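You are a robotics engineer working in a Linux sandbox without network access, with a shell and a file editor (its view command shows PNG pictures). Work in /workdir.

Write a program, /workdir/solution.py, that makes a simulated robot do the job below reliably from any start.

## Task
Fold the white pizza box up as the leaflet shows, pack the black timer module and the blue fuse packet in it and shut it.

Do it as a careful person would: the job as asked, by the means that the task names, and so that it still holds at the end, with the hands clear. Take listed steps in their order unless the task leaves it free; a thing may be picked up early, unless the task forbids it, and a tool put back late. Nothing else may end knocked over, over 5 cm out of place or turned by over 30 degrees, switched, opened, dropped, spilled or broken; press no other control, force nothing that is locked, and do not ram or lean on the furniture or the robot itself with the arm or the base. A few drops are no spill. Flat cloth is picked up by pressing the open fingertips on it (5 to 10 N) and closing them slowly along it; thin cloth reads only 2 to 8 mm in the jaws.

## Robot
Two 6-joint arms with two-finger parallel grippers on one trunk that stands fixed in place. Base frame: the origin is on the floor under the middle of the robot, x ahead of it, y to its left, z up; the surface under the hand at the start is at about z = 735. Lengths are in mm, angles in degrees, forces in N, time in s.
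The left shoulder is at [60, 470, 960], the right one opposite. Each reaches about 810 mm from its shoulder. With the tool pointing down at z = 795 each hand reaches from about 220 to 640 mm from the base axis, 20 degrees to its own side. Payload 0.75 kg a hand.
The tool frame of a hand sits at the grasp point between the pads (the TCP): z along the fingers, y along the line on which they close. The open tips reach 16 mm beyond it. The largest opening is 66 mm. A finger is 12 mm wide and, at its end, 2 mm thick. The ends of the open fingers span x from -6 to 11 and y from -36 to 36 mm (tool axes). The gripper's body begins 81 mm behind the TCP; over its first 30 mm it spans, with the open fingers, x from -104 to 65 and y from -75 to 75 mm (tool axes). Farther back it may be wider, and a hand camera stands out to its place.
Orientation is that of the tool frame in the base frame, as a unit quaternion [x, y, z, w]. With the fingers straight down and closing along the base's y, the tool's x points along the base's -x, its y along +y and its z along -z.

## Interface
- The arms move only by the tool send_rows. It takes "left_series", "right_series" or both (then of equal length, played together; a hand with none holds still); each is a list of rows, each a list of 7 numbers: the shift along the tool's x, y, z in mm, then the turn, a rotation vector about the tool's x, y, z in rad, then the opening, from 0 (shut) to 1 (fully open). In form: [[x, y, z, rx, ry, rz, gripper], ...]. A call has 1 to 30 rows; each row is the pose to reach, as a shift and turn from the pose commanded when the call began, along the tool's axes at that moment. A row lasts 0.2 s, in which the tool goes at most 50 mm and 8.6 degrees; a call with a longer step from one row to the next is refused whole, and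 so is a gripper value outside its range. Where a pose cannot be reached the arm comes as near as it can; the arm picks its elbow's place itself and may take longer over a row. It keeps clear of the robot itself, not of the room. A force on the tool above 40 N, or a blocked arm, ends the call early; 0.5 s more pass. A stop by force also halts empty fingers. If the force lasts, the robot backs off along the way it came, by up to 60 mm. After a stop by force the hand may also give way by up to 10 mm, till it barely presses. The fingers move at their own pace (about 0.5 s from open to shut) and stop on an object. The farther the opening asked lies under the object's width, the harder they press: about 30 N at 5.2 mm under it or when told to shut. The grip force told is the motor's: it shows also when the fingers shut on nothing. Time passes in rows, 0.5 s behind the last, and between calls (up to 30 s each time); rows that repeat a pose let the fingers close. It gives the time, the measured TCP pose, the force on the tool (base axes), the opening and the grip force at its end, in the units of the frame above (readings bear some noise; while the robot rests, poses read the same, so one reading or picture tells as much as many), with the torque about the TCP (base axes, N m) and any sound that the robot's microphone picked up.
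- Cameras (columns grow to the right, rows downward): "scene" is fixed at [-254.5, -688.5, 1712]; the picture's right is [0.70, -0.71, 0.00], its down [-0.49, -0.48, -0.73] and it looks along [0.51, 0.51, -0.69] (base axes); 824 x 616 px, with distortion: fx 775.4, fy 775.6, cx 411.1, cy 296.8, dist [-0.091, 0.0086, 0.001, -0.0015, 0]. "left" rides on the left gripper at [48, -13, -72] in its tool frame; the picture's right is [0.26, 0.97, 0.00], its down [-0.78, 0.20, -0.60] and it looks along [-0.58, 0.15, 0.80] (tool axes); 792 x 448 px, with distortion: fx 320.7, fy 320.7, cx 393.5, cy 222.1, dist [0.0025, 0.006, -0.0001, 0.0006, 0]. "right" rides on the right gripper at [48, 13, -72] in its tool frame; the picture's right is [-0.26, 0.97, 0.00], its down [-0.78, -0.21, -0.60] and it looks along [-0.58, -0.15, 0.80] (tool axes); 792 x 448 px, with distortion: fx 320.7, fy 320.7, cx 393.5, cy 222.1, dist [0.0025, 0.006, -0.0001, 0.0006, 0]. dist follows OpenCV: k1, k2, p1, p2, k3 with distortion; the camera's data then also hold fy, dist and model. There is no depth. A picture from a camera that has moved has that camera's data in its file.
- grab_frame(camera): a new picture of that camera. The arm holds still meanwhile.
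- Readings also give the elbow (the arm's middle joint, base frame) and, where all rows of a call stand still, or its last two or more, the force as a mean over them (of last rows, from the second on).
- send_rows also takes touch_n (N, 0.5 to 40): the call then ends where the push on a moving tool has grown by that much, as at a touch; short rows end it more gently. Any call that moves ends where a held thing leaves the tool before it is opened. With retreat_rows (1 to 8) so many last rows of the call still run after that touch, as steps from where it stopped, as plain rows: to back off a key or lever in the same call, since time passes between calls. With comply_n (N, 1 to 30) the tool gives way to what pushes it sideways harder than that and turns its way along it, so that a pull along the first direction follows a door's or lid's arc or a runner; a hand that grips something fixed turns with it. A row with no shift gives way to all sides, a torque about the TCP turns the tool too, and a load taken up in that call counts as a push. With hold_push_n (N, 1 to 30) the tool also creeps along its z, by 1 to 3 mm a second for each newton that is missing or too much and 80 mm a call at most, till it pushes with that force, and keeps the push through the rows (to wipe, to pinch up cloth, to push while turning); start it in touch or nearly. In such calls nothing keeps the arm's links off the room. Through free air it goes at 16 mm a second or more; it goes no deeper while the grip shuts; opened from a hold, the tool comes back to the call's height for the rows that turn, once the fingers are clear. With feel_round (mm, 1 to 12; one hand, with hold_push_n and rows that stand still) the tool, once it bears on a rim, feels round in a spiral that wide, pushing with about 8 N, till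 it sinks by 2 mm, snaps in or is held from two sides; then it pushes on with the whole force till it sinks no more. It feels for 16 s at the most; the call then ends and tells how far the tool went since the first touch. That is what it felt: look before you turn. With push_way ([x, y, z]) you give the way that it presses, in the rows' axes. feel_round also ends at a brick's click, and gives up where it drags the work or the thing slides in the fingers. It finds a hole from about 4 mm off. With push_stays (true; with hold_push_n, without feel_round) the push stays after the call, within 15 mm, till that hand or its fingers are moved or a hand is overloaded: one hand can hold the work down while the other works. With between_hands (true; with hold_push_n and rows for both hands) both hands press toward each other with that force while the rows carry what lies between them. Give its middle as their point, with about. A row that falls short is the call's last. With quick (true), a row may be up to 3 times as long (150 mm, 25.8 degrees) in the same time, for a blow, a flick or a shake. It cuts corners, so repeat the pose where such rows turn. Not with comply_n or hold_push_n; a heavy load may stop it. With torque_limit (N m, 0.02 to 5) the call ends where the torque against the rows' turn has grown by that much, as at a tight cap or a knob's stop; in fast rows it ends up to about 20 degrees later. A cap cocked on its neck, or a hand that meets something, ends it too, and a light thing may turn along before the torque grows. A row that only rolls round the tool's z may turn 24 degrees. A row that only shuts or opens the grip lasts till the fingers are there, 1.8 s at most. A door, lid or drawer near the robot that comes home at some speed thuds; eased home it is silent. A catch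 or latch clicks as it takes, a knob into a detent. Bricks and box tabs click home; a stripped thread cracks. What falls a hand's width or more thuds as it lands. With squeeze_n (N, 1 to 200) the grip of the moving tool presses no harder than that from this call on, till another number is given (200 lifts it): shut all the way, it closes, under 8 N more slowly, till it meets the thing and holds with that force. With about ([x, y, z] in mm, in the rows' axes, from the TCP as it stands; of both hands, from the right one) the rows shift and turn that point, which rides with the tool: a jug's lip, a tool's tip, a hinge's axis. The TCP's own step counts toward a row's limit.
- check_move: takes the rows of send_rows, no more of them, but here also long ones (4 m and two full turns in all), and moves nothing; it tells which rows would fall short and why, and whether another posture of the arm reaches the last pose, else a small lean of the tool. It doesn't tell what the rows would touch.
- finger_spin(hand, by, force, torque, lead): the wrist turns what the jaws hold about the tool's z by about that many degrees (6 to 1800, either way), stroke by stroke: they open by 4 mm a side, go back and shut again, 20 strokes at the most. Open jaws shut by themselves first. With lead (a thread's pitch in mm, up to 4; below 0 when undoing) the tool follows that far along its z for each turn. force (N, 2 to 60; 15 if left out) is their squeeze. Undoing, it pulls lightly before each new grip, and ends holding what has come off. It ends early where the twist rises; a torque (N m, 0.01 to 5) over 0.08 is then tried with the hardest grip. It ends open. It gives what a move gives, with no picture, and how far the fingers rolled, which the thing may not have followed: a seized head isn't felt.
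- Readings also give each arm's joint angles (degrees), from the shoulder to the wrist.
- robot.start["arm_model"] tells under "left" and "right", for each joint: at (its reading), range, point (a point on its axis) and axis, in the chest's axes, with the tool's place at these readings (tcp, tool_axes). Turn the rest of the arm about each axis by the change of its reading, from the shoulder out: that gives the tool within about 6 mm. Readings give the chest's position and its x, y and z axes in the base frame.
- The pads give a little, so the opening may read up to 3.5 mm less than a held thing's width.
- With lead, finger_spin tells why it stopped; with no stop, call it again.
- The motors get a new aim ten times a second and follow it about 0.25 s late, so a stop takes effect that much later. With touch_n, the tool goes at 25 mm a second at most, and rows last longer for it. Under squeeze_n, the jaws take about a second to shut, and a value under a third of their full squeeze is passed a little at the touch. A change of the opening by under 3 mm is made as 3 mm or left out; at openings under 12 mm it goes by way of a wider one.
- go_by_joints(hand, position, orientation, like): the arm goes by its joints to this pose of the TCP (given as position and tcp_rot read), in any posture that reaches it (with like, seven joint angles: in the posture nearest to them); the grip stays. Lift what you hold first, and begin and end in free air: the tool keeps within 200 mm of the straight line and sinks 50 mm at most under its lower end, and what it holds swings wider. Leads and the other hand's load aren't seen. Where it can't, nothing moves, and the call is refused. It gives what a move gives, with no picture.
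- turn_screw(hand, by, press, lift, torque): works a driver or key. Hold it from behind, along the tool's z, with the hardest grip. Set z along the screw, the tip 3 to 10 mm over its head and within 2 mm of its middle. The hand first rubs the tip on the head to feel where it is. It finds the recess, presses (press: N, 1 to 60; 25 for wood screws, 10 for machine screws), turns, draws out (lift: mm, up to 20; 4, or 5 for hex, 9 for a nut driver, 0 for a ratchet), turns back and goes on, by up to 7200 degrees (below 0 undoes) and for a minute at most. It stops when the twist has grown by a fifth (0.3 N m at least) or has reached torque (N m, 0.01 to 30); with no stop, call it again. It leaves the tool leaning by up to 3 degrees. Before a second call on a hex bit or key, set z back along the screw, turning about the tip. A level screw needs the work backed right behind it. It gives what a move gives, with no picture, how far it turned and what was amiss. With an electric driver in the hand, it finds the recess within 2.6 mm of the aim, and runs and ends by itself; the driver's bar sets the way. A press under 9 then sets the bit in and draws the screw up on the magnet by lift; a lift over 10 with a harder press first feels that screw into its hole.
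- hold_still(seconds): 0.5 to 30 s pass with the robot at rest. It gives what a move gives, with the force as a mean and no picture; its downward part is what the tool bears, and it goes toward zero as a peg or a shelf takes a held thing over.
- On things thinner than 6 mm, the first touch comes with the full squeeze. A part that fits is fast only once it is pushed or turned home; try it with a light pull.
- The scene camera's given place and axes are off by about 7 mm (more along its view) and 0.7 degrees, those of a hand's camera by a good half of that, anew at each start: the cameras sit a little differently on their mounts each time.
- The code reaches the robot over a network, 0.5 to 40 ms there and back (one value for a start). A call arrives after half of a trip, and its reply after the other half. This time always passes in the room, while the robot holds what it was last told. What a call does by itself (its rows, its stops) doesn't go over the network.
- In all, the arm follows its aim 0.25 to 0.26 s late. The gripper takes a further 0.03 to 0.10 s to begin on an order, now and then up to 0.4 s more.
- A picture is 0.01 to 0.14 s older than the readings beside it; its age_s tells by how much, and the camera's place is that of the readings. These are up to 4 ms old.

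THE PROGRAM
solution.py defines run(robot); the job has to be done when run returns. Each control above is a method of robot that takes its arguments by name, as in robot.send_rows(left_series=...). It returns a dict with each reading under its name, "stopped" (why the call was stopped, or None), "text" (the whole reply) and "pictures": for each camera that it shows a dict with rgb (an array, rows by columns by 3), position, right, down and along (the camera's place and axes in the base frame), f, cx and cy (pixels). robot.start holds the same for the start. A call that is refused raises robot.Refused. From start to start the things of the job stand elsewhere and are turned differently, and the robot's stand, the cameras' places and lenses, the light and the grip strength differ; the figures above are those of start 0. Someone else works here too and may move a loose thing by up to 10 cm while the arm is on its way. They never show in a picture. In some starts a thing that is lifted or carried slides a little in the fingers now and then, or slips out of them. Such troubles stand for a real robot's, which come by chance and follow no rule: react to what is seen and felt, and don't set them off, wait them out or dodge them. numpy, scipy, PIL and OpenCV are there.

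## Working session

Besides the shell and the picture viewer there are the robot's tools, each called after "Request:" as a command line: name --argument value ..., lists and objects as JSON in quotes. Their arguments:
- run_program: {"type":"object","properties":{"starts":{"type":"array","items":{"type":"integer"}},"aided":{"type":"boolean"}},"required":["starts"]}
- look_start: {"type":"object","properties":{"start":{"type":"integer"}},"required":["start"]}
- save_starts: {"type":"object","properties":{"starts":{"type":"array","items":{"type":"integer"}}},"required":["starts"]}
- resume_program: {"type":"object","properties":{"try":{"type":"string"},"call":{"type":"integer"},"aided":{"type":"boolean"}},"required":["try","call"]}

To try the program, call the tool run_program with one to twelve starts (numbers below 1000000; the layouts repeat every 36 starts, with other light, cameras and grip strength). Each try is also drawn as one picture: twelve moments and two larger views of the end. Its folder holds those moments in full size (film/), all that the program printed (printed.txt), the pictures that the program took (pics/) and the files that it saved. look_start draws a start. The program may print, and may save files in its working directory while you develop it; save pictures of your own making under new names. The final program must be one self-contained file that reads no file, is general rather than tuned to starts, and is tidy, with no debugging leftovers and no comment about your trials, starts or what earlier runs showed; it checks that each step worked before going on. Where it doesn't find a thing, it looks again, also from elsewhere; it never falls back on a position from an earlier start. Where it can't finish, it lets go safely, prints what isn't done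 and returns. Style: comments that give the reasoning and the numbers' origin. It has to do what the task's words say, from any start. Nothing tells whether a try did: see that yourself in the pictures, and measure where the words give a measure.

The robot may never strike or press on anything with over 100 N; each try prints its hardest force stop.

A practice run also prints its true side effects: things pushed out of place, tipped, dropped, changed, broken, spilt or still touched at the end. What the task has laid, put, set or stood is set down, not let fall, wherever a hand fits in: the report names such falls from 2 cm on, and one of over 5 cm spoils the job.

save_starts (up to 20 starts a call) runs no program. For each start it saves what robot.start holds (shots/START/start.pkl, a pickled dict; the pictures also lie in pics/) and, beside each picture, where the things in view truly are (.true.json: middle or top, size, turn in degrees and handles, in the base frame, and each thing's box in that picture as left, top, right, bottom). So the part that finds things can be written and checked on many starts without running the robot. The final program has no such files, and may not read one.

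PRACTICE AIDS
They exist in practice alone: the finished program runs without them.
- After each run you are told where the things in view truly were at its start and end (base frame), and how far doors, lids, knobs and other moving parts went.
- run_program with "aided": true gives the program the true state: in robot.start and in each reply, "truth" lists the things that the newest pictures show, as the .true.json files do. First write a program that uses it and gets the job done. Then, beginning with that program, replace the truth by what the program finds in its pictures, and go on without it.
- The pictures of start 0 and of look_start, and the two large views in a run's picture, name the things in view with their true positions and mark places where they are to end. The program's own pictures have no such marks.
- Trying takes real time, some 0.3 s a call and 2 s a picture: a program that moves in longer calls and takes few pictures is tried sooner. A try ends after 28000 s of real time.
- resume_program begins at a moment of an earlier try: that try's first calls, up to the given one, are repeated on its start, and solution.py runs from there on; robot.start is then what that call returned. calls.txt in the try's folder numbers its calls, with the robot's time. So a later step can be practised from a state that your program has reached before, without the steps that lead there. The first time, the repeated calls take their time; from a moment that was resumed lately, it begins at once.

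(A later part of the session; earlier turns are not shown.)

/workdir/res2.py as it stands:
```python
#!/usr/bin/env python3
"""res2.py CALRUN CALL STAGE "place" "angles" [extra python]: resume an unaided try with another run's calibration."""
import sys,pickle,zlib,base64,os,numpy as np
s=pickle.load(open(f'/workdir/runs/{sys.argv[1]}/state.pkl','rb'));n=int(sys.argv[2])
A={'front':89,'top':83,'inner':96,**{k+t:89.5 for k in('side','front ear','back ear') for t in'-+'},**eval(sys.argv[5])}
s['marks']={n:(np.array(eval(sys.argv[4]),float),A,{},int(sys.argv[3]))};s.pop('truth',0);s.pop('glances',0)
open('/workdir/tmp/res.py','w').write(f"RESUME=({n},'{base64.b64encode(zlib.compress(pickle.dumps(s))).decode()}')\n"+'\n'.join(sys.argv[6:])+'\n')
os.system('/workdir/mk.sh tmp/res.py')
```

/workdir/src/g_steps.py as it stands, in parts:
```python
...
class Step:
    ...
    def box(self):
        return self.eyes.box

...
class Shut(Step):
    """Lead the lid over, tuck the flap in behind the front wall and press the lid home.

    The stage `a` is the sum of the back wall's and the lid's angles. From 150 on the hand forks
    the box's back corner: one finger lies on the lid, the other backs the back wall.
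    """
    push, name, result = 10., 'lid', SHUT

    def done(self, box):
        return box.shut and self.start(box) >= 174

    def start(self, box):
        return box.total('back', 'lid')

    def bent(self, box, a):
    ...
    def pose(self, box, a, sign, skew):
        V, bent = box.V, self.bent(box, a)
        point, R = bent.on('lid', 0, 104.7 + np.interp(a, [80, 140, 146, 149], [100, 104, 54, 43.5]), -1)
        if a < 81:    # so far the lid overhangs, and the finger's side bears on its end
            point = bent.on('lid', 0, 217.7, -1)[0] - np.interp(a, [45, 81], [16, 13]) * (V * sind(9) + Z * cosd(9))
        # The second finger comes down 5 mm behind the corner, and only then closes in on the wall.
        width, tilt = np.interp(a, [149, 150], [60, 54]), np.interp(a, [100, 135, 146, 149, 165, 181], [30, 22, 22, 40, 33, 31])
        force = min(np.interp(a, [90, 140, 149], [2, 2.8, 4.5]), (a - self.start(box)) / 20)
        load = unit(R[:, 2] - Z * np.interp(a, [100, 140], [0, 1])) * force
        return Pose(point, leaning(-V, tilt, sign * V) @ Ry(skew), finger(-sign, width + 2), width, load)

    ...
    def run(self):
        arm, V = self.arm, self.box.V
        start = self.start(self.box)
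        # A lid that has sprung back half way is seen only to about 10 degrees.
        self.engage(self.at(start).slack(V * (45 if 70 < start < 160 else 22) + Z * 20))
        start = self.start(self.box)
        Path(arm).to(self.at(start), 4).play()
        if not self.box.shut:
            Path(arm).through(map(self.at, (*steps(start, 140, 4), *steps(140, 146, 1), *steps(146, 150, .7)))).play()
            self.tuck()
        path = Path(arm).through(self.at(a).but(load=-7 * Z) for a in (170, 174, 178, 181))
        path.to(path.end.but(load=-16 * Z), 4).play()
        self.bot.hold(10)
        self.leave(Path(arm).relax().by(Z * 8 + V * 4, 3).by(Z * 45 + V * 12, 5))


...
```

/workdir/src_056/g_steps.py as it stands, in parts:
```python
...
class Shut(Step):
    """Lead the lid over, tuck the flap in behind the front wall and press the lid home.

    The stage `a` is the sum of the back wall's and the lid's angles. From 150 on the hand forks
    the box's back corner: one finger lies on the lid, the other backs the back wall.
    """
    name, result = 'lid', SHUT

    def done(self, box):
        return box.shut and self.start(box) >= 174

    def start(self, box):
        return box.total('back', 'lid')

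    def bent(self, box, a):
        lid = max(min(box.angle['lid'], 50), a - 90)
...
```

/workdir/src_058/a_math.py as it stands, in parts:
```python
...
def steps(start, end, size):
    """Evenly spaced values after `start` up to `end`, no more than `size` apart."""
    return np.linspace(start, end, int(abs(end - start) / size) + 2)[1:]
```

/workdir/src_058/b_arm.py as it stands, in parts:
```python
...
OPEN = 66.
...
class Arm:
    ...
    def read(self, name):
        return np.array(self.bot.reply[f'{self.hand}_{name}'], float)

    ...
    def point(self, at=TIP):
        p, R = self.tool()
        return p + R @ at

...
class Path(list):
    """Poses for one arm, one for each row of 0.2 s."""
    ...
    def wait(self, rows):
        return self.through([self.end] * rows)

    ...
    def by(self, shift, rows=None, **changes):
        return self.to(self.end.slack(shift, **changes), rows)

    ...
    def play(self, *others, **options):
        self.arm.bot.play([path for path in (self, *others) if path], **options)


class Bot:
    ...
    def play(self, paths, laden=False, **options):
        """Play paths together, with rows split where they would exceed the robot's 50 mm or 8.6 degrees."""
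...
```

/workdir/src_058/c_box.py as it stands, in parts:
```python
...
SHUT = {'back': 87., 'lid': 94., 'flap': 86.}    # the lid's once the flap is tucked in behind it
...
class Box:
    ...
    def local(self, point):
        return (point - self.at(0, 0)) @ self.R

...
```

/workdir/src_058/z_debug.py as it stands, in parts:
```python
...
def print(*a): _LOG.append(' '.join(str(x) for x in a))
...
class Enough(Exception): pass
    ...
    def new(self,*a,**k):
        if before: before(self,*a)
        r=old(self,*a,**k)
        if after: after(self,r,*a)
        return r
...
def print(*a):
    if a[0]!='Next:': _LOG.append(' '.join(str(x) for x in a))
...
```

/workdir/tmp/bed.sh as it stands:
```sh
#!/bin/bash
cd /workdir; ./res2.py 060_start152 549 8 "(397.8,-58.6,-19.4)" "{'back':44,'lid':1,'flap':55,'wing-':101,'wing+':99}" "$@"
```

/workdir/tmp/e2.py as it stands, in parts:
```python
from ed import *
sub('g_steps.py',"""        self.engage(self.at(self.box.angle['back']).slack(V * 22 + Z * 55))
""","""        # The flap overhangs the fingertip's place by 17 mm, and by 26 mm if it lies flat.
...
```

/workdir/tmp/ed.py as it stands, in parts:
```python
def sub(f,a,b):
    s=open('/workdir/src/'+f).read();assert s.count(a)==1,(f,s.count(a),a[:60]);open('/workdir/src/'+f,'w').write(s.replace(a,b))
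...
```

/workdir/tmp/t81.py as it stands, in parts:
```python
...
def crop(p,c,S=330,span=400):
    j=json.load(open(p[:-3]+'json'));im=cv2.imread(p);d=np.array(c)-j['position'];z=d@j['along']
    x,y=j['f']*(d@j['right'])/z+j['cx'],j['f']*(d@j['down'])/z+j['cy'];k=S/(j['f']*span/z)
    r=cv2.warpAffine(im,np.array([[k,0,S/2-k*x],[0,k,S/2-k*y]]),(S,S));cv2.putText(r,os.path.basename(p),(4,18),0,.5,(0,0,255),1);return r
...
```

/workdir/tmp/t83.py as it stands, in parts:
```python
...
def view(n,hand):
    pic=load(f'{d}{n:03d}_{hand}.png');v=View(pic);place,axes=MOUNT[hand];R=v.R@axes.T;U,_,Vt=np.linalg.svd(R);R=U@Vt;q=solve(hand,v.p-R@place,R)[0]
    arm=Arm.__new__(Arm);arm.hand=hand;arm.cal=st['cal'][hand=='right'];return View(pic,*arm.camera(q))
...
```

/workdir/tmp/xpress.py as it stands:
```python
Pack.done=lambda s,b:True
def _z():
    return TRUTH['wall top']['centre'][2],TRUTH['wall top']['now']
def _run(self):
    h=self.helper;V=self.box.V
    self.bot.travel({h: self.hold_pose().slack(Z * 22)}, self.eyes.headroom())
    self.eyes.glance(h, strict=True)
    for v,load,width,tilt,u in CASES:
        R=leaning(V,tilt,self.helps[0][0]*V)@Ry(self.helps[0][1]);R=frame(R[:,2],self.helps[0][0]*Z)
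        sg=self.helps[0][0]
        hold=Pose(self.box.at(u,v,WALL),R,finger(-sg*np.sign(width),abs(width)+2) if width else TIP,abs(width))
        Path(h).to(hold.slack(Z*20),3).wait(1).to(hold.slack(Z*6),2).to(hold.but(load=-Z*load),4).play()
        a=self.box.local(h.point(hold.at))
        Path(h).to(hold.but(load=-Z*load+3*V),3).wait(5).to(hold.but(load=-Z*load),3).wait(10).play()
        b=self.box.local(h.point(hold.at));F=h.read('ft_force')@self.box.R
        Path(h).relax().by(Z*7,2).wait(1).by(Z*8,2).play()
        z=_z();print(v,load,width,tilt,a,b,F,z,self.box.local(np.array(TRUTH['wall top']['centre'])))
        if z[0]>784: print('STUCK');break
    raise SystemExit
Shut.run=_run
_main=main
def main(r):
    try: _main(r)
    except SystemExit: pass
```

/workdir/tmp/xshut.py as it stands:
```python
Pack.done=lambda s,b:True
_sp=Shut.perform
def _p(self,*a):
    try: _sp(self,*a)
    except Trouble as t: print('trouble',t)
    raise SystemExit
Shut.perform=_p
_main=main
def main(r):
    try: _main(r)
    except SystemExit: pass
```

Request:
resume_program --try "059_start152" --call 549 --aided true

```text
start 152: the program ran to its end; ended at 1338 s after 30 calls; force stops 0; side effects: ship box roll is still touched; picture: runs/065_start152/film.png
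truly, at the start (base frame, mm): white pizza box middle [438.0, 47.0, 736.0], turned -2.0 degrees; black timer module middle [412.0, -228.0, 752.0], turned 80.0 degrees; white pizza box inside top [438.0, 49.0, 738.0], turned -2.0 degrees; blue fuse packet middle [490.0, -242.0, 752.0], turned 80.0 degrees; small goods board middle [456.0, -236.0, 739.0], turned 80.0 degrees; white pizza box left side middle [324.0, 52.0, 736.0], turned to 0.0 degrees (shut 90.0, open 0.0); white pizza box inner wall middle [432.0, -86.0, 736.0], turned to 0.0 degrees (shut 90.0, open 0.0); white pizza box left front ear middle [321.0, -34.0, 736.0], turned to -0.0 degrees (shut 90.0, open 0.0); white pizza box left back ear middle [328.0, 134.0, 736.0], turned to 0.0 degrees (shut 90.0, open 0.0); white pizza box wall top middle [433.0, -61.0, 736.0], turned to -0.0 degrees (shut 90.0, open 0.0); white pizza box front wall middle [434.0, -36.0, 736.0], turned to -0.0 degrees (shut 90.0, open 0.0); white pizza box left lid wing middle [342.0, 215.0, 736.0], turned to 0.0 degrees (shut 90.0, open 0.0); white pizza box back wall middle [441.0, 130.0, 736.0], turned to -0.0 degrees (shut 90.0, open 0.0); white pizza box right front ear middle [547.0, -43.0, 736.0], turned to -0.0 degrees (shut 90.0, open 0.0); white pizza box lid middle [444.0, 208.0, 736.0], turned to -0.0 degrees (shut 90.0, open 0.0); white pizza box right side middle [551.0, 42.0, 736.0], turned to 0.0 degrees (shut 90.0, open 0.0)
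truly, at the end (base frame, mm): white pizza box middle [392.0, -63.0, 744.0], turned -19.0 degrees; black timer module middle [366.0, -42.0, 752.0], turned -19.0 degrees; white pizza box inside top [393.0, -62.0, 745.0], turned -19.0 degrees; blue fuse packet middle [432.0, -65.0, 752.0], turned 71.0 degrees; white pizza box wall top middle [375.0, -114.0, 793.0], turned to 91.7 degrees (shut 90.0, open 0.0); white pizza box front wall middle [373.0, -119.0, 773.0], turned to 89.3 degrees (shut 90.0, open 0.0); white pizza box inner wall middle [375.0, -112.0, 772.0], turned to 87.4 degrees (shut 90.0, open 0.0); white pizza box right side middle [480.0, -91.0, 765.0], turned to 90.0 degrees (shut 90.0, open 0.0); white pizza box left side middle [306.0, -31.0, 765.0], turned to 89.5 degrees (shut 90.0, open 0.0); white pizza box right back ear middle [476.0, -27.0, 758.0], turned to 87.3 degrees (shut 90.0, open 0.0); white pizza box back wall middle [418.0, 11.0, 750.0], turned to 43.8 degrees (shut 90.0, open 0.0); white pizza box left back ear middle [348.0, 16.0, 758.0], turned to 89.4 degrees (shut 90.0, open 0.0); small goods board middle [455.0, -233.0, 739.0], turned 78.0 degrees; white pizza box lid middle [438.0, 69.0, 797.0], turned to 0.3 degrees (shut 90.0, open 0.0); white pizza box lid flap middle [452.0, 112.0, 848.0], turned to 52.7 degrees (shut 90.0, open 0.0); white pizza box right lid wing middle [516.0, 35.0, 811.0], turned to 97.8 degrees (shut 90.0, open 0.0)
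truly, parts that move: white pizza box left side turns from 90 (shut) to 0 (open) degrees: 0 at the start, 0 to 89.5 on the way, 89.5 at the end; white pizza box inner wall turns from 90 (shut) to 0 (open) degrees: 0 at the start, 0 to 89.3 on the way, 87.4 at the end; white pizza box left front ear turns from 90 (shut) to 0 (open) degrees: -0 at the start, -0 to -0 on the way, -0 at the end; white pizza box left back ear turns from 90 (shut) to 0 (open) degrees: 0 at the start, 0 to 89.4 on the way, 89.4 at the end; white pizza box wall top turns from 90 (shut) to 0 (open) degrees: -0 at the start, -0 to 91.7 on the way, 91.7 at the end; white pizza box front wall turns from 90 (shut) to 0 (open) degrees: -0 at the start, -0 to 90.5 on the way, 89.3 at the end; white pizza box left lid wing turns from 90 (shut) to 0 (open) degrees: 0 at the start, 0 to 100.6 on the way, 100.6 at the end; white pizza box back wall turns from 90 (shut) to 0 (open) degrees: -0 at the start, -0 to 44.5 on the way, 43.8 at the end
```

```bash
cd /workdir; cat runs/065_start152/log.txt; python3 -c "
from PIL import Image
Image.open('runs/065_start152/film.png').size"; ls runs/065_start152/pics
```

```text
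  look 554 fr=89 to=90 in=89 ba=44 fl=53 si-=90 be-=89 wi-=101 si+=90 be+=87 wi+=98 |[398.9 -58.2 -19.3] off [-0.9 -0.4 -0.2] to-7 in+7 249/343 10.3s 
STEP shut lid 9 ['left', (1, -15), [(1, 15)]]
    glance 558 right 16/24 [ 0.7  0.8 -0.2] off [-0.2  0.4 -0.3] to-7 in+7
-55 6 0 45 [  0.4 -56.   47. ] [  0.9 -53.9  46.7] [0.3 2.2 9.5] (780.0, 89.8) [ -1.9 -59.4  45. ]
-56 6 0 45 [  0.2 -56.4  46.5] [ -0.1 -54.6  46.6] [1.1 3.9 8.2] (780.0, 89.8) [ -1.9 -59.4  45. ]
-57 6 0 45 [ -0.1 -58.7  46.6] [  1.1 -56.1  47.1] [0.4 3.1 9.8] (780.0, 89.8) [ -1.5 -60.3  45. ]
-58 6 0 45 [  0.4 -58.7  46.4] [  0.4 -56.5  47.1] [0.5 2.4 9.3] (780.0, 89.8) [ -1.5 -60.3  45. ]
-59 6 0 45 [ -0.3 -59.4  46.5] [ -0.8 -57.9  47. ] [ 0.6  2.4 10.1] (780.0, 89.8) [ -1.5 -60.3  45. ]
-60 6 0 45 [ -0.5 -60.8  47. ] [ -0.5 -60.3  46.3] [-1.9 -0.3 11. ] (780.0, 89.8) [ -1.5 -60.3  45. ]
-55 10 0 45 [  1.  -54.4  46. ] [  1.8 -54.5  46.2] [ 0.7  2.5 14.1] (793.0, 91.7) [ -3.4 -61.   58. ]
STUCK
612_left.json
612_left.png
613_right.json
613_right.png
615_right.json
615_right.png
```

```bash
cd /workdir; python3 - <<'E'
s=open('tmp/xpress.py').read()
s=s.replace("print('STUCK');break","print('STUCK');remedy(self,h,hold);break")
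s+='''
def remedy(self,h,hold):
    def rep(t): print(t,self.box.local(h.point()),h.width,h.read('grip_force'),h.read('ft_force')@self.box.R,_z())
    rep('stuck');self.eyes.view('right')
    for w in (4,8,14,24):
        Path(h).by(0,4,width=w).wait(2).play();rep(f'open {w}');self.eyes.view('right')
'''
open('tmp/xpress.py','w').write(s)
E
tmp/bed.sh "$(cat tmp/xpress.py)" "CASES=[(v,L,0,45,0) for L in (6,10,15) for v in (-55,-56,-57,-58,-59,-60)]"
```

```text
(no output)
```

Request:
resume_program --try "059_start152" --call 549 --aided true

```text
start 152: the program ran to its end; ended at 1335 s after 39 calls; force stops 0; side effects: ship box roll is still touched; picture: runs/066_start152/film.png
truly, at the start (base frame, mm): white pizza box middle [438.0, 47.0, 736.0], turned -2.0 degrees; black timer module middle [412.0, -228.0, 752.0], turned 80.0 degrees; white pizza box inside top [438.0, 49.0, 738.0], turned -2.0 degrees; blue fuse packet middle [490.0, -242.0, 752.0], turned 80.0 degrees; small goods board middle [456.0, -236.0, 739.0], turned 80.0 degrees; white pizza box left side middle [324.0, 52.0, 736.0], turned to 0.0 degrees (shut 90.0, open 0.0); white pizza box inner wall middle [432.0, -86.0, 736.0], turned to 0.0 degrees (shut 90.0, open 0.0); white pizza box left front ear middle [321.0, -34.0, 736.0], turned to -0.0 degrees (shut 90.0, open 0.0); white pizza box left back ear middle [328.0, 134.0, 736.0], turned to 0.0 degrees (shut 90.0, open 0.0); white pizza box wall top middle [433.0, -61.0, 736.0], turned to -0.0 degrees (shut 90.0, open 0.0); white pizza box front wall middle [434.0, -36.0, 736.0], turned to -0.0 degrees (shut 90.0, open 0.0); white pizza box left lid wing middle [342.0, 215.0, 736.0], turned to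 0.0 degrees (shut 90.0, open 0.0); white pizza box back wall middle [441.0, 130.0, 736.0], turned to -0.0 degrees (shut 90.0, open 0.0); white pizza box right front ear middle [547.0, -43.0, 736.0], turned to -0.0 degrees (shut 90.0, open 0.0); white pizza box lid middle [444.0, 208.0, 736.0], turned to -0.0 degrees (shut 90.0, open 0.0); white pizza box right side middle [551.0, 42.0, 736.0], turned to 0.0 degrees (shut 90.0, open 0.0)
truly, at the end (base frame, mm): white pizza box middle [395.0, -68.0, 740.0], turned -19.0 degrees; black timer module middle [369.0, -45.0, 749.0], turned -19.0 degrees; white pizza box inside top [396.0, -67.0, 741.0], turned -19.0 degrees; blue fuse packet middle [435.0, -68.0, 749.0], turned 71.0 degrees; white pizza box wall top middle [376.0, -122.0, 785.0], turned to 89.8 degrees (shut 90.0, open 0.0); white pizza box inner wall middle [378.0, -119.0, 764.0], turned to 89.3 degrees (shut 90.0, open 0.0); white pizza box front wall middle [375.0, -126.0, 764.0], turned to 89.3 degrees (shut 90.0, open 0.0); white pizza box right side middle [482.0, -97.0, 762.0], turned to 90.0 degrees (shut 90.0, open 0.0); white pizza box left side middle [309.0, -37.0, 761.0], turned to 89.5 degrees (shut 90.0, open 0.0); white pizza box right back ear middle [478.0, -33.0, 759.0], turned to 87.2 degrees (shut 90.0, open 0.0); white pizza box left back ear middle [351.0, 10.0, 758.0], turned to 89.4 degrees (shut 90.0, open 0.0); white pizza box back wall middle [421.0, 5.0, 751.0], turned to 42.8 degrees (shut 90.0, open 0.0); small goods board middle [455.0, -233.0, 739.0], turned 78.0 degrees; white pizza box lid middle [440.0, 62.0, 802.0], turned to 0.1 degrees (shut 90.0, open 0.0); white pizza box lid flap middle [453.0, 102.0, 856.0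], turned to 52.6 degrees (shut 90.0, open 0.0); white pizza box right lid wing middle [517.0, 26.0, 816.0], turned to 97.8 degrees (shut 90.0, open 0.0)
truly, parts that move: white pizza box left side turns from 90 (shut) to 0 (open) degrees: 0 at the start, 0 to 89.5 on the way, 89.5 at the end; white pizza box inner wall turns from 90 (shut) to 0 (open) degrees: 0 at the start, 0 to 89.3 on the way, 89.3 at the end; white pizza box left front ear turns from 90 (shut) to 0 (open) degrees: -0 at the start, -0 to -0 on the way, -0 at the end; white pizza box left back ear turns from 90 (shut) to 0 (open) degrees: 0 at the start, 0 to 89.4 on the way, 89.4 at the end; white pizza box wall top turns from 90 (shut) to 0 (open) degrees: -0 at the start, -0 to 89.8 on the way, 89.8 at the end; white pizza box front wall turns from 90 (shut) to 0 (open) degrees: -0 at the start, -0 to 90.7 on the way, 89.3 at the end; white pizza box left lid wing turns from 90 (shut) to 0 (open) degrees: 0 at the start, 0 to 100.6 on the way, 100.6 at the end; white pizza box back wall turns from 90 (shut) to 0 (open) degrees: -0 at the start, -0 to 44.5 on the way, 42.8 at the end
```

```bash
cd /workdir; cat runs/066_start152/log.txt;  ls runs/066_start152/pics
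```

```text
  look 554 fr=89 to=90 in=89 ba=44 fl=53 si-=90 be-=89 wi-=101 si+=90 be+=87 wi+=98 |[398.9 -58.2 -19.3] off [-0.7 -0.5 -0.2] to-7 in+7 263/343 0.2s 
STEP shut lid 9 ['left', (1, -15), [(1, 15)]]
    glance 558 right 16/24 [-0.1  0.5 -0.1] off [-0.8 -0.  -0.3] to-7 in+7
-55 6 0 45 [  0.8 -55.9  46.3] [  0.5 -54.   46.7] [0.2 2.  9.5] (780.0, 89.8) [ -1.5 -58.8  45. ]
-56 6 0 45 [ -1.  -56.4  46.4] [ -0.2 -54.6  46.8] [1.  4.1 8.6] (780.0, 89.8) [ -1.2 -59.7  45. ]
-57 6 0 45 [  0.5 -57.6  46.5] [  1.6 -56.1  46.5] [-0.1  1.9 11. ] (780.0, 89.8) [ -1.2 -59.7  45. ]
-58 6 0 45 [  0.6 -57.9  46.7] [  0.7 -56.6  46.8] [0.9 3.3 8.9] (780.0, 89.8) [ -1.2 -59.7  45. ]
-59 6 0 45 [ -0.5 -59.7  46.5] [ -0.4 -57.1  47.3] [1.  3.8 9.9] (780.0, 89.8) [ -1.2 -59.7  45. ]
-60 6 0 45 [  1.1 -60.7  46.6] [  0.6 -59.4  46.8] [ 0.6  1.  10.1] (780.0, 89.8) [ -1.2 -59.7  45. ]
-55 10 0 45 [  1.6 -55.   46.4] [  1.3 -55.   45.9] [ 0.5  0.7 15.5] (793.0, 89.8) [ -1.5 -58.8  58. ]
STUCK
stuck [  1.7 -54.9  60.1] 0.3 0.0 [ 1.9  3.4 -2.4] (793.0, 89.8)
open 4 [  1.1 -55.3  61.1] 4.6 0.0 [ 1.7  3.2 -3.3] (792.0, 89.8)
open 8 [  1.1 -55.5  61. ] 7.3 0.0 [ 1.6  2.2 -3.1] (791.0, 89.8)
open 14 [  1.1 -55.5  61. ] 14.4 0.0 [ 1.6  2.6 -2.1] (789.0, 89.8)
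open 24 [  0.4 -56.   61.4] 24.4 0.1 [ 1.   2.5 -2.6] (785.0, 89.8)
612_left.json
612_left.png
613_right.json
613_right.png
615_right.json
615_right.png
638_right.json
638_right.png
640_right.json
640_right.png
642_right.json
642_right.png
644_right.json
644_right.png
646_right.json
646_right.png
```

```bash
cd /workdir; python3 -c "
from PIL import Image
o=Image.new('RGB',(1500,1000))
for i,n in enumerate((638,642,644,646)):
    o.paste(Image.open(f'runs/066_start152/pics/{n}_right.png').crop((300,70,480,190)).resize((750,500),Image.LANCZOS),(i%2*750,i//2*500))
o.save('tmp/o.png')"
```

```text
(no output)
```

View /workdir/tmp/o.png

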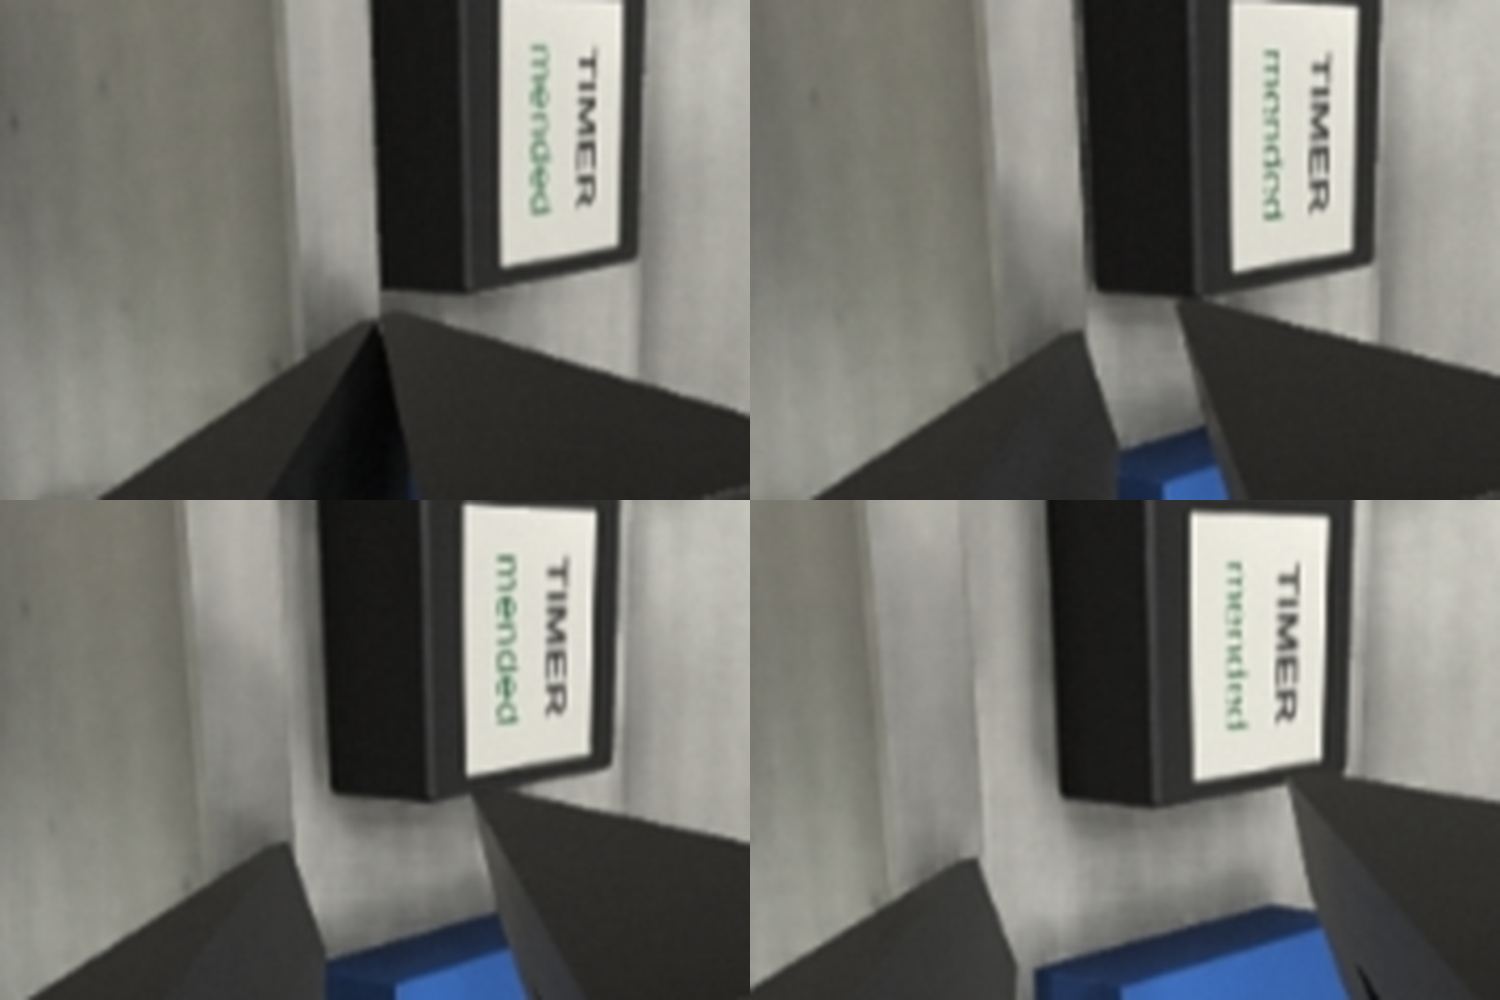

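```bash
cd /workdir; sed -i "s/print('STUCK');remedy(self,h,hold);break/print('STUCK');break/" tmp/xpress.py; tmp/bed.sh "$(cat tmp/xpress.py)" "CASES=[(v,L,0,45,0) for L,vs in ((6,(-55,-54,-54.5,-55.5)),(10,(-61,-60,-59,-58,-57)),(15,(-60,-59,-58)),(7,(-56,-55,-54.5)),(8,(-56,-55,-54.5)),(10,(-56,)),(15,(-57,-56))) for v in vs]"
```

```text
(no output)
```

Request:
resume_program --try "059_start152" --call 549 --aided true

```text
start 152: the program ran to its end; ended at 1467 s after 72 calls; force stops 0; side effects: none; picture: runs/067_start152/film.png
truly, at the start (base frame, mm): white pizza box middle [438.0, 47.0, 736.0], turned -2.0 degrees; black timer module middle [412.0, -228.0, 752.0], turned 80.0 degrees; white pizza box inside top [438.0, 49.0, 738.0], turned -2.0 degrees; blue fuse packet middle [490.0, -242.0, 752.0], turned 80.0 degrees; small goods board middle [456.0, -236.0, 739.0], turned 80.0 degrees; white pizza box left side middle [324.0, 52.0, 736.0], turned to 0.0 degrees (shut 90.0, open 0.0); white pizza box inner wall middle [432.0, -86.0, 736.0], turned to 0.0 degrees (shut 90.0, open 0.0); white pizza box left front ear middle [321.0, -34.0, 736.0], turned to -0.0 degrees (shut 90.0, open 0.0); white pizza box left back ear middle [328.0, 134.0, 736.0], turned to 0.0 degrees (shut 90.0, open 0.0); white pizza box wall top middle [433.0, -61.0, 736.0], turned to -0.0 degrees (shut 90.0, open 0.0); white pizza box front wall middle [434.0, -36.0, 736.0], turned to -0.0 degrees (shut 90.0, open 0.0); white pizza box left lid wing middle [342.0, 215.0, 736.0], turned to 0.0 degrees (shut 90.0, open 0.0); white pizza box back wall middle [441.0, 130.0, 736.0], turned to -0.0 degrees (shut 90.0, open 0.0); white pizza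 box right front ear middle [547.0, -43.0, 736.0], turned to -0.0 degrees (shut 90.0, open 0.0); white pizza box lid middle [444.0, 208.0, 736.0], turned to -0.0 degrees (shut 90.0, open 0.0); white pizza box right side middle [551.0, 42.0, 736.0], turned to 0.0 degrees (shut 90.0, open 0.0)
truly, at the end (base frame, mm): white pizza box middle [401.0, -48.0, 736.0], turned -17.0 degrees; black timer module middle [373.0, -30.0, 746.0], turned -17.0 degrees; white pizza box inside top [401.0, -46.0, 738.0], turned -17.0 degrees; blue fuse packet middle [440.0, -51.0, 746.0], turned 73.0 degrees; white pizza box wall top middle [383.0, -104.0, 780.0], turned to 89.7 degrees (shut 90.0, open 0.0); white pizza box front wall middle [382.0, -107.0, 758.0], turned to 89.3 degrees (shut 90.0, open 0.0); white pizza box inner wall middle [384.0, -100.0, 758.0], turned to 89.4 degrees (shut 90.0, open 0.0); white pizza box right side middle [488.0, -75.0, 758.0], turned to 90.0 degrees (shut 90.0, open 0.0); white pizza box left side middle [313.0, -21.0, 758.0], turned to 89.5 degrees (shut 90.0, open 0.0); small goods board middle [455.0, -233.0, 739.0], turned 78.0 degrees; white pizza box right back ear middle [483.0, -11.0, 758.0], turned to 87.2 degrees (shut 90.0, open 0.0); white pizza box left back ear middle [354.0, 28.0, 758.0], turned to 89.4 degrees (shut 90.0, open 0.0); white pizza box back wall middle [424.0, 26.0, 751.0], turned to 43.4 degrees (shut 90.0, open 0.0); white pizza box lid flap middle [452.0, 117.0, 861.0], turned to 52.6 degrees (shut 90.0, open 0.0); white pizza box left lid wing middle [358.0, 97.0, 818.0], turned to 100.6 degrees (shut 90.0, open 0.0); white pizza box lid middle [441.0, 80.0, 805.0], turned to 0.3 degrees (shut 90.0, open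 0.0)
truly, parts that move: white pizza box left side turns from 90 (shut) to 0 (open) degrees: 0 at the start, 0 to 89.5 on the way, 89.5 at the end; white pizza box inner wall turns from 90 (shut) to 0 (open) degrees: 0 at the start, 0 to 89.4 on the way, 89.4 at the end; white pizza box left front ear turns from 90 (shut) to 0 (open) degrees: -0 at the start, -0 to -0 on the way, -0 at the end; white pizza box left back ear turns from 90 (shut) to 0 (open) degrees: 0 at the start, 0 to 89.4 on the way, 89.4 at the end; white pizza box wall top turns from 90 (shut) to 0 (open) degrees: -0 at the start, -0 to 89.8 on the way, 89.7 at the end; white pizza box front wall turns from 90 (shut) to 0 (open) degrees: -0 at the start, -0 to 90.4 on the way, 89.3 at the end; white pizza box left lid wing turns from 90 (shut) to 0 (open) degrees: 0 at the start, 0 to 100.6 on the way, 100.6 at the end; white pizza box back wall turns from 90 (shut) to 0 (open) degrees: -0 at the start, -0 to 44.5 on the way, 43.4 at the end
```

```bash
cd /workdir; cat runs/067_start152/log.txt
```

```text
  look 554 fr=89 to=90 in=89 ba=44 fl=53 si-=90 be-=89 wi-=101 si+=90 be+=87 wi+=98 |[398.9 -58.2 -19.3] off [-0.3 -1.4 -0.1] to-7 in+7 ba-3 li+3 be--3 247/341 10.8s 
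STEP shut lid 9 ['left', (1, -15), [(1, 15)]]
    glance 558 right 16/24 [-1.   1.5 -0.1] off [-1.2  0.2 -0.3] to-7 in+7 li+3
-55 6 0 45 [  0.5 -55.9  46.5] [  1.1 -54.6  47.3] [ 0.1  1.3 10. ] (780.0, 89.8) [ -1.1 -58.7  45. ]
-54 6 0 45 [  1.2 -54.7  46.4] [  1.6 -54.3  46.7] [ 0.6  0.  10.2] (780.0, 89.8) [ -1.1 -58.7  45. ]
-54.5 6 0 45 [  0.7 -56.   46.4] [  0.9 -54.1  46.4] [-0.2  0.2 12. ] (780.0, 89.8) [ -1.1 -58.7  45. ]
-55.5 6 0 45 [ -0.6 -57.   46.4] [ -0.5 -54.4  46.7] [0.1 2.4 9.2] (780.0, 89.8) [ -1.1 -58.7  45. ]
-61 10 0 45 [ -0.5 -63.3  45. ] [  0.7 -62.5  44.9] [ 0.  -0.9 16.2] (780.0, 89.7) [ -0.8 -56.5  45. ]
-60 10 0 45 [ -2.6 -70.1  31.1] [ -4.1 -69.1  30.9] [-1.6  0.3  1.1] (780.0, 89.7) [ -0.6 -54.3  45. ]
-59 10 0 45 [ -2.5 -67.9  30.4] [ -4.9 -69.2  28.1] [0.9 1.  0.2] (780.0, 89.7) [  0. -53.  45.]
-58 10 0 45 [ -2.7 -65.9  31.2] [ -5.2 -68.1  28.8] [0.7 0.8 1. ] (780.0, 89.7) [  0.7 -51.8  45. ]
-57 10 0 45 [ -1.6 -66.2  32.4] [ -3.7 -66.3  30.7] [0.8 0.8 0.9] (780.0, 89.7) [  1.3 -50.5  45. ]
-60 15 0 45 [ -5.8 -73.4  24.4] [ -5.9 -73.5  24.4] [-0.1 -0.1  1. ] (780.0, 89.7) [  1.3 -50.5  45. ]
-59 15 0 45 [ -5.1 -73.   24.7] [ -6.3 -73.6  23.3] [1.  0.6 0.4] (780.0, 89.7) [  1.3 -50.5  45. ]
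-58 15 0 45 [ -4.1 -72.5  24.6] [ -6.4 -72.   23.7] [0.7 0.4 1.2] (780.0, 89.7) [  1.3 -50.5  45. ]
-56 7 0 45 [ -2.2 -61.6  36.2] [ -2.9 -63.1  33.8] [-0.3  1.5  1. ] (780.0, 89.7) [  1.3 -50.5  45. ]
-55 7 0 45 [ -2.2 -62.2  35.6] [ -3.2 -62.7  34.2] [-0.2  0.2  1.3] (780.0, 89.7) [  1.9 -49.2  45. ]
-54.5 7 0 45 [ -1.5 -60.4  35.4] [ -4.6 -61.8  33.4] [0.1 0.3 0.8] (780.0, 89.7) [  1.5 -48.3  45. ]
-56 8 0 45 [ -3.7 -63.3  33.8] [ -3.3 -63.   33.5] [-0.6  0.2  0.6] (780.0, 89.7) [  1.5 -48.3  45. ]
-55 8 0 45 [ -1.2 -62.9  35.2] [ -3.8 -62.2  33.2] [0.8 0.7 1.9] (780.0, 89.7) [  1.5 -48.3  45. ]
-54.5 8 0 45 [ -2.  -61.7  34.8] [ -3.1 -61.7  33.4] [0.7 1.4 1.8] (780.0, 89.7) [  1.5 -48.3  45. ]
-56 10 0 45 [ -4.3 -65.7  32.2] [ -4.6 -66.2  30.5] [0.3 0.1 2.1] (780.0, 89.7) [  1.5 -48.3  45. ]
-57 15 0 45 [ -3.4 -71.6  23.7] [ -5.3 -70.4  24.9] [-0.2  1.4  1.6] (780.0, 89.7) [  1.5 -48.3  45. ]
-56 15 0 45 [ -3.9 -68.8  24.3] [ -7.3 -69.8  22.2] [0.9 0.8 0.2] (780.0, 89.7) [  1.5 -48.3  45. ]
```

```bash
cd /workdir; cat > tmp/e3.py <<'E'
from ed import *
f='g_steps.py'
sub(f,"push, name, result = 10., 'lid', SHUT","name, result = 'lid', SHUT\n    push = 6.    # from about 10 N on, the fingertip digs into the front wall's thin top and sticks")
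sub(f,"np.interp(a, [80, 140, 146, 149], [100, 104, 54, 43.5])","np.interp(a, [80, 140, 146], [100, 104, 43.5])")
sub(f,"""        # The second finger comes down 5 mm behind the corner, and only then closes in on the wall.
        width, tilt = np.interp(a, [149, 150], [60, 54])""","""        # Friction may keep the hand 10 mm short, so the second finger comes down well behind the corner and then closes in.
        width, tilt = np.interp(a, [149, 150], [OPEN, 54])""")
sub(f,"np.interp(a, [90, 140, 149], [2, 2.8, 4.5])","np.interp(a, [90, 140, 146], [2, 2.8, 4.5])")
sub(f,"(*steps(start, 140, 4), *steps(140, 146, 1), *steps(146, 150, .7))","(*steps(start, 140, 4), *steps(140, 149, .7), *steps(149, 150, .35))")
E
cd tmp; python3 e3.py; cd ..; tmp/bed.sh "$(cat tmp/xshut.py)" "fine(Shut,3,False)"
```

```text
(no output)
```

Request:
resume_program --try "059_start152" --call 549 --aided true

```text
start 152: the program ran to its end; ended at 1338 s after 60 calls; force stops 0; side effects: none; picture: runs/068_start152/film.png
truly, at the start (base frame, mm): white pizza box middle [438.0, 47.0, 736.0], turned -2.0 degrees; black timer module middle [412.0, -228.0, 752.0], turned 80.0 degrees; white pizza box inside top [438.0, 49.0, 738.0], turned -2.0 degrees; blue fuse packet middle [490.0, -242.0, 752.0], turned 80.0 degrees; small goods board middle [456.0, -236.0, 739.0], turned 80.0 degrees; white pizza box left side middle [324.0, 52.0, 736.0], turned to 0.0 degrees (shut 90.0, open 0.0); white pizza box inner wall middle [432.0, -86.0, 736.0], turned to 0.0 degrees (shut 90.0, open 0.0); white pizza box left front ear middle [321.0, -34.0, 736.0], turned to -0.0 degrees (shut 90.0, open 0.0); white pizza box left back ear middle [328.0, 134.0,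 736.0], turned to 0.0 degrees (shut 90.0, open 0.0); white pizza box wall top middle [433.0, -61.0, 736.0], turned to -0.0 degrees (shut 90.0, open 0.0); white pizza box front wall middle [434.0, -36.0, 736.0], turned to -0.0 degrees (shut 90.0, open 0.0); white pizza box left lid wing middle [342.0, 215.0, 736.0], turned to 0.0 degrees (shut 90.0, open 0.0); white pizza box back wall middle [441.0, 130.0, 736.0], turned to -0.0 degrees (shut 90.0, open 0.0); white pizza box right front ear middle [547.0, -43.0, 736.0], turned to -0.0 degrees (shut 90.0, open 0.0); white pizza box lid middle [444.0, 208.0, 736.0], turned to -0.0 degrees (shut 90.0, open 0.0); white pizza box right side middle [551.0, 42.0, 736.0], turned to 0.0 degrees (shut 90.0, open 0.0)
truly, at the end (base frame, mm): white pizza box inside top [409.0, -60.0, 738.0], turned -14.0 degrees; white pizza box back wall middle [423.0, 0.0, 758.0], turned to 87.3 degrees (shut 90.0, open 0.0); white pizza box lid middle [410.0, -55.0, 776.0], turned to 95.7 degrees (shut 90.0, open 0.0); white pizza box wall top middle [394.0, -118.0, 780.0], turned to 89.8 degrees (shut 90.0, open 0.0); white pizza box front wall middle [394.0, -122.0, 758.0], turned to 89.3 degrees (shut 90.0, open 0.0); white pizza box inner wall middle [395.0, -115.0, 758.0], turned to 89.3 degrees (shut 90.0, open 0.0); white pizza box lid flap middle [396.0, -110.0, 756.0], turned to 83.8 degrees (shut 90.0, open 0.0); white pizza box left front ear middle [332.0, -103.0, 758.0], turned to 89.5 degrees (shut 90.0, open 0.0); white pizza box left lid wing middle [327.0, -37.0, 761.0], turned to 99.4 degrees (shut 90.0, open 0.0); white pizza box left side middle [319.0, -40.0, 758.0], turned to 89.7 degrees (shut 90.0, open 0.0);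 white pizza box right side middle [497.0, -83.0, 758.0], turned to 90.0 degrees (shut 90.0, open 0.0); small goods board middle [455.0, -233.0, 739.0], turned 78.0 degrees; yellow towel middle [659.0, -387.0, 759.0], its own corners [[677.0, -303.0, 738.0], [733.0, -393.0, 740.0], [691.0, -537.0, 748.0], [682.0, -322.0, 775.0]], 24% lying open; box leaflet middle [855.0, -16.0, 868.0], turned -74.0 degrees
truly, parts that move: white pizza box left side turns from 90 (shut) to 0 (open) degrees: 0 at the start, 0 to 89.7 on the way, 89.7 at the end; white pizza box inner wall turns from 90 (shut) to 0 (open) degrees: 0 at the start, 0 to 89.3 on the way, 89.3 at the end; white pizza box left front ear turns from 90 (shut) to 0 (open) degrees: -0 at the start, -0 to 89.5 on the way, 89.5 at the end; white pizza box left back ear turns from 90 (shut) to 0 (open) degrees: 0 at the start, 0 to 90.5 on the way, 89.8 at the end; white pizza box wall top turns from 90 (shut) to 0 (open) degrees: -0 at the start, -0 to 89.8 on the way, 89.8 at the end; white pizza box front wall turns from 90 (shut) to 0 (open) degrees: -0 at the start, -0 to 89.9 on the way, 89.3 at the end; white pizza box left lid wing turns from 90 (shut) to 0 (open) degrees: 0 at the start, 0 to 100.6 on the way, 99.4 at the end; white pizza box back wall turns from 90 (shut) to 0 (open) degrees: -0 at the start, -0 to 90.6 on the way, 87.3 at the end
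```

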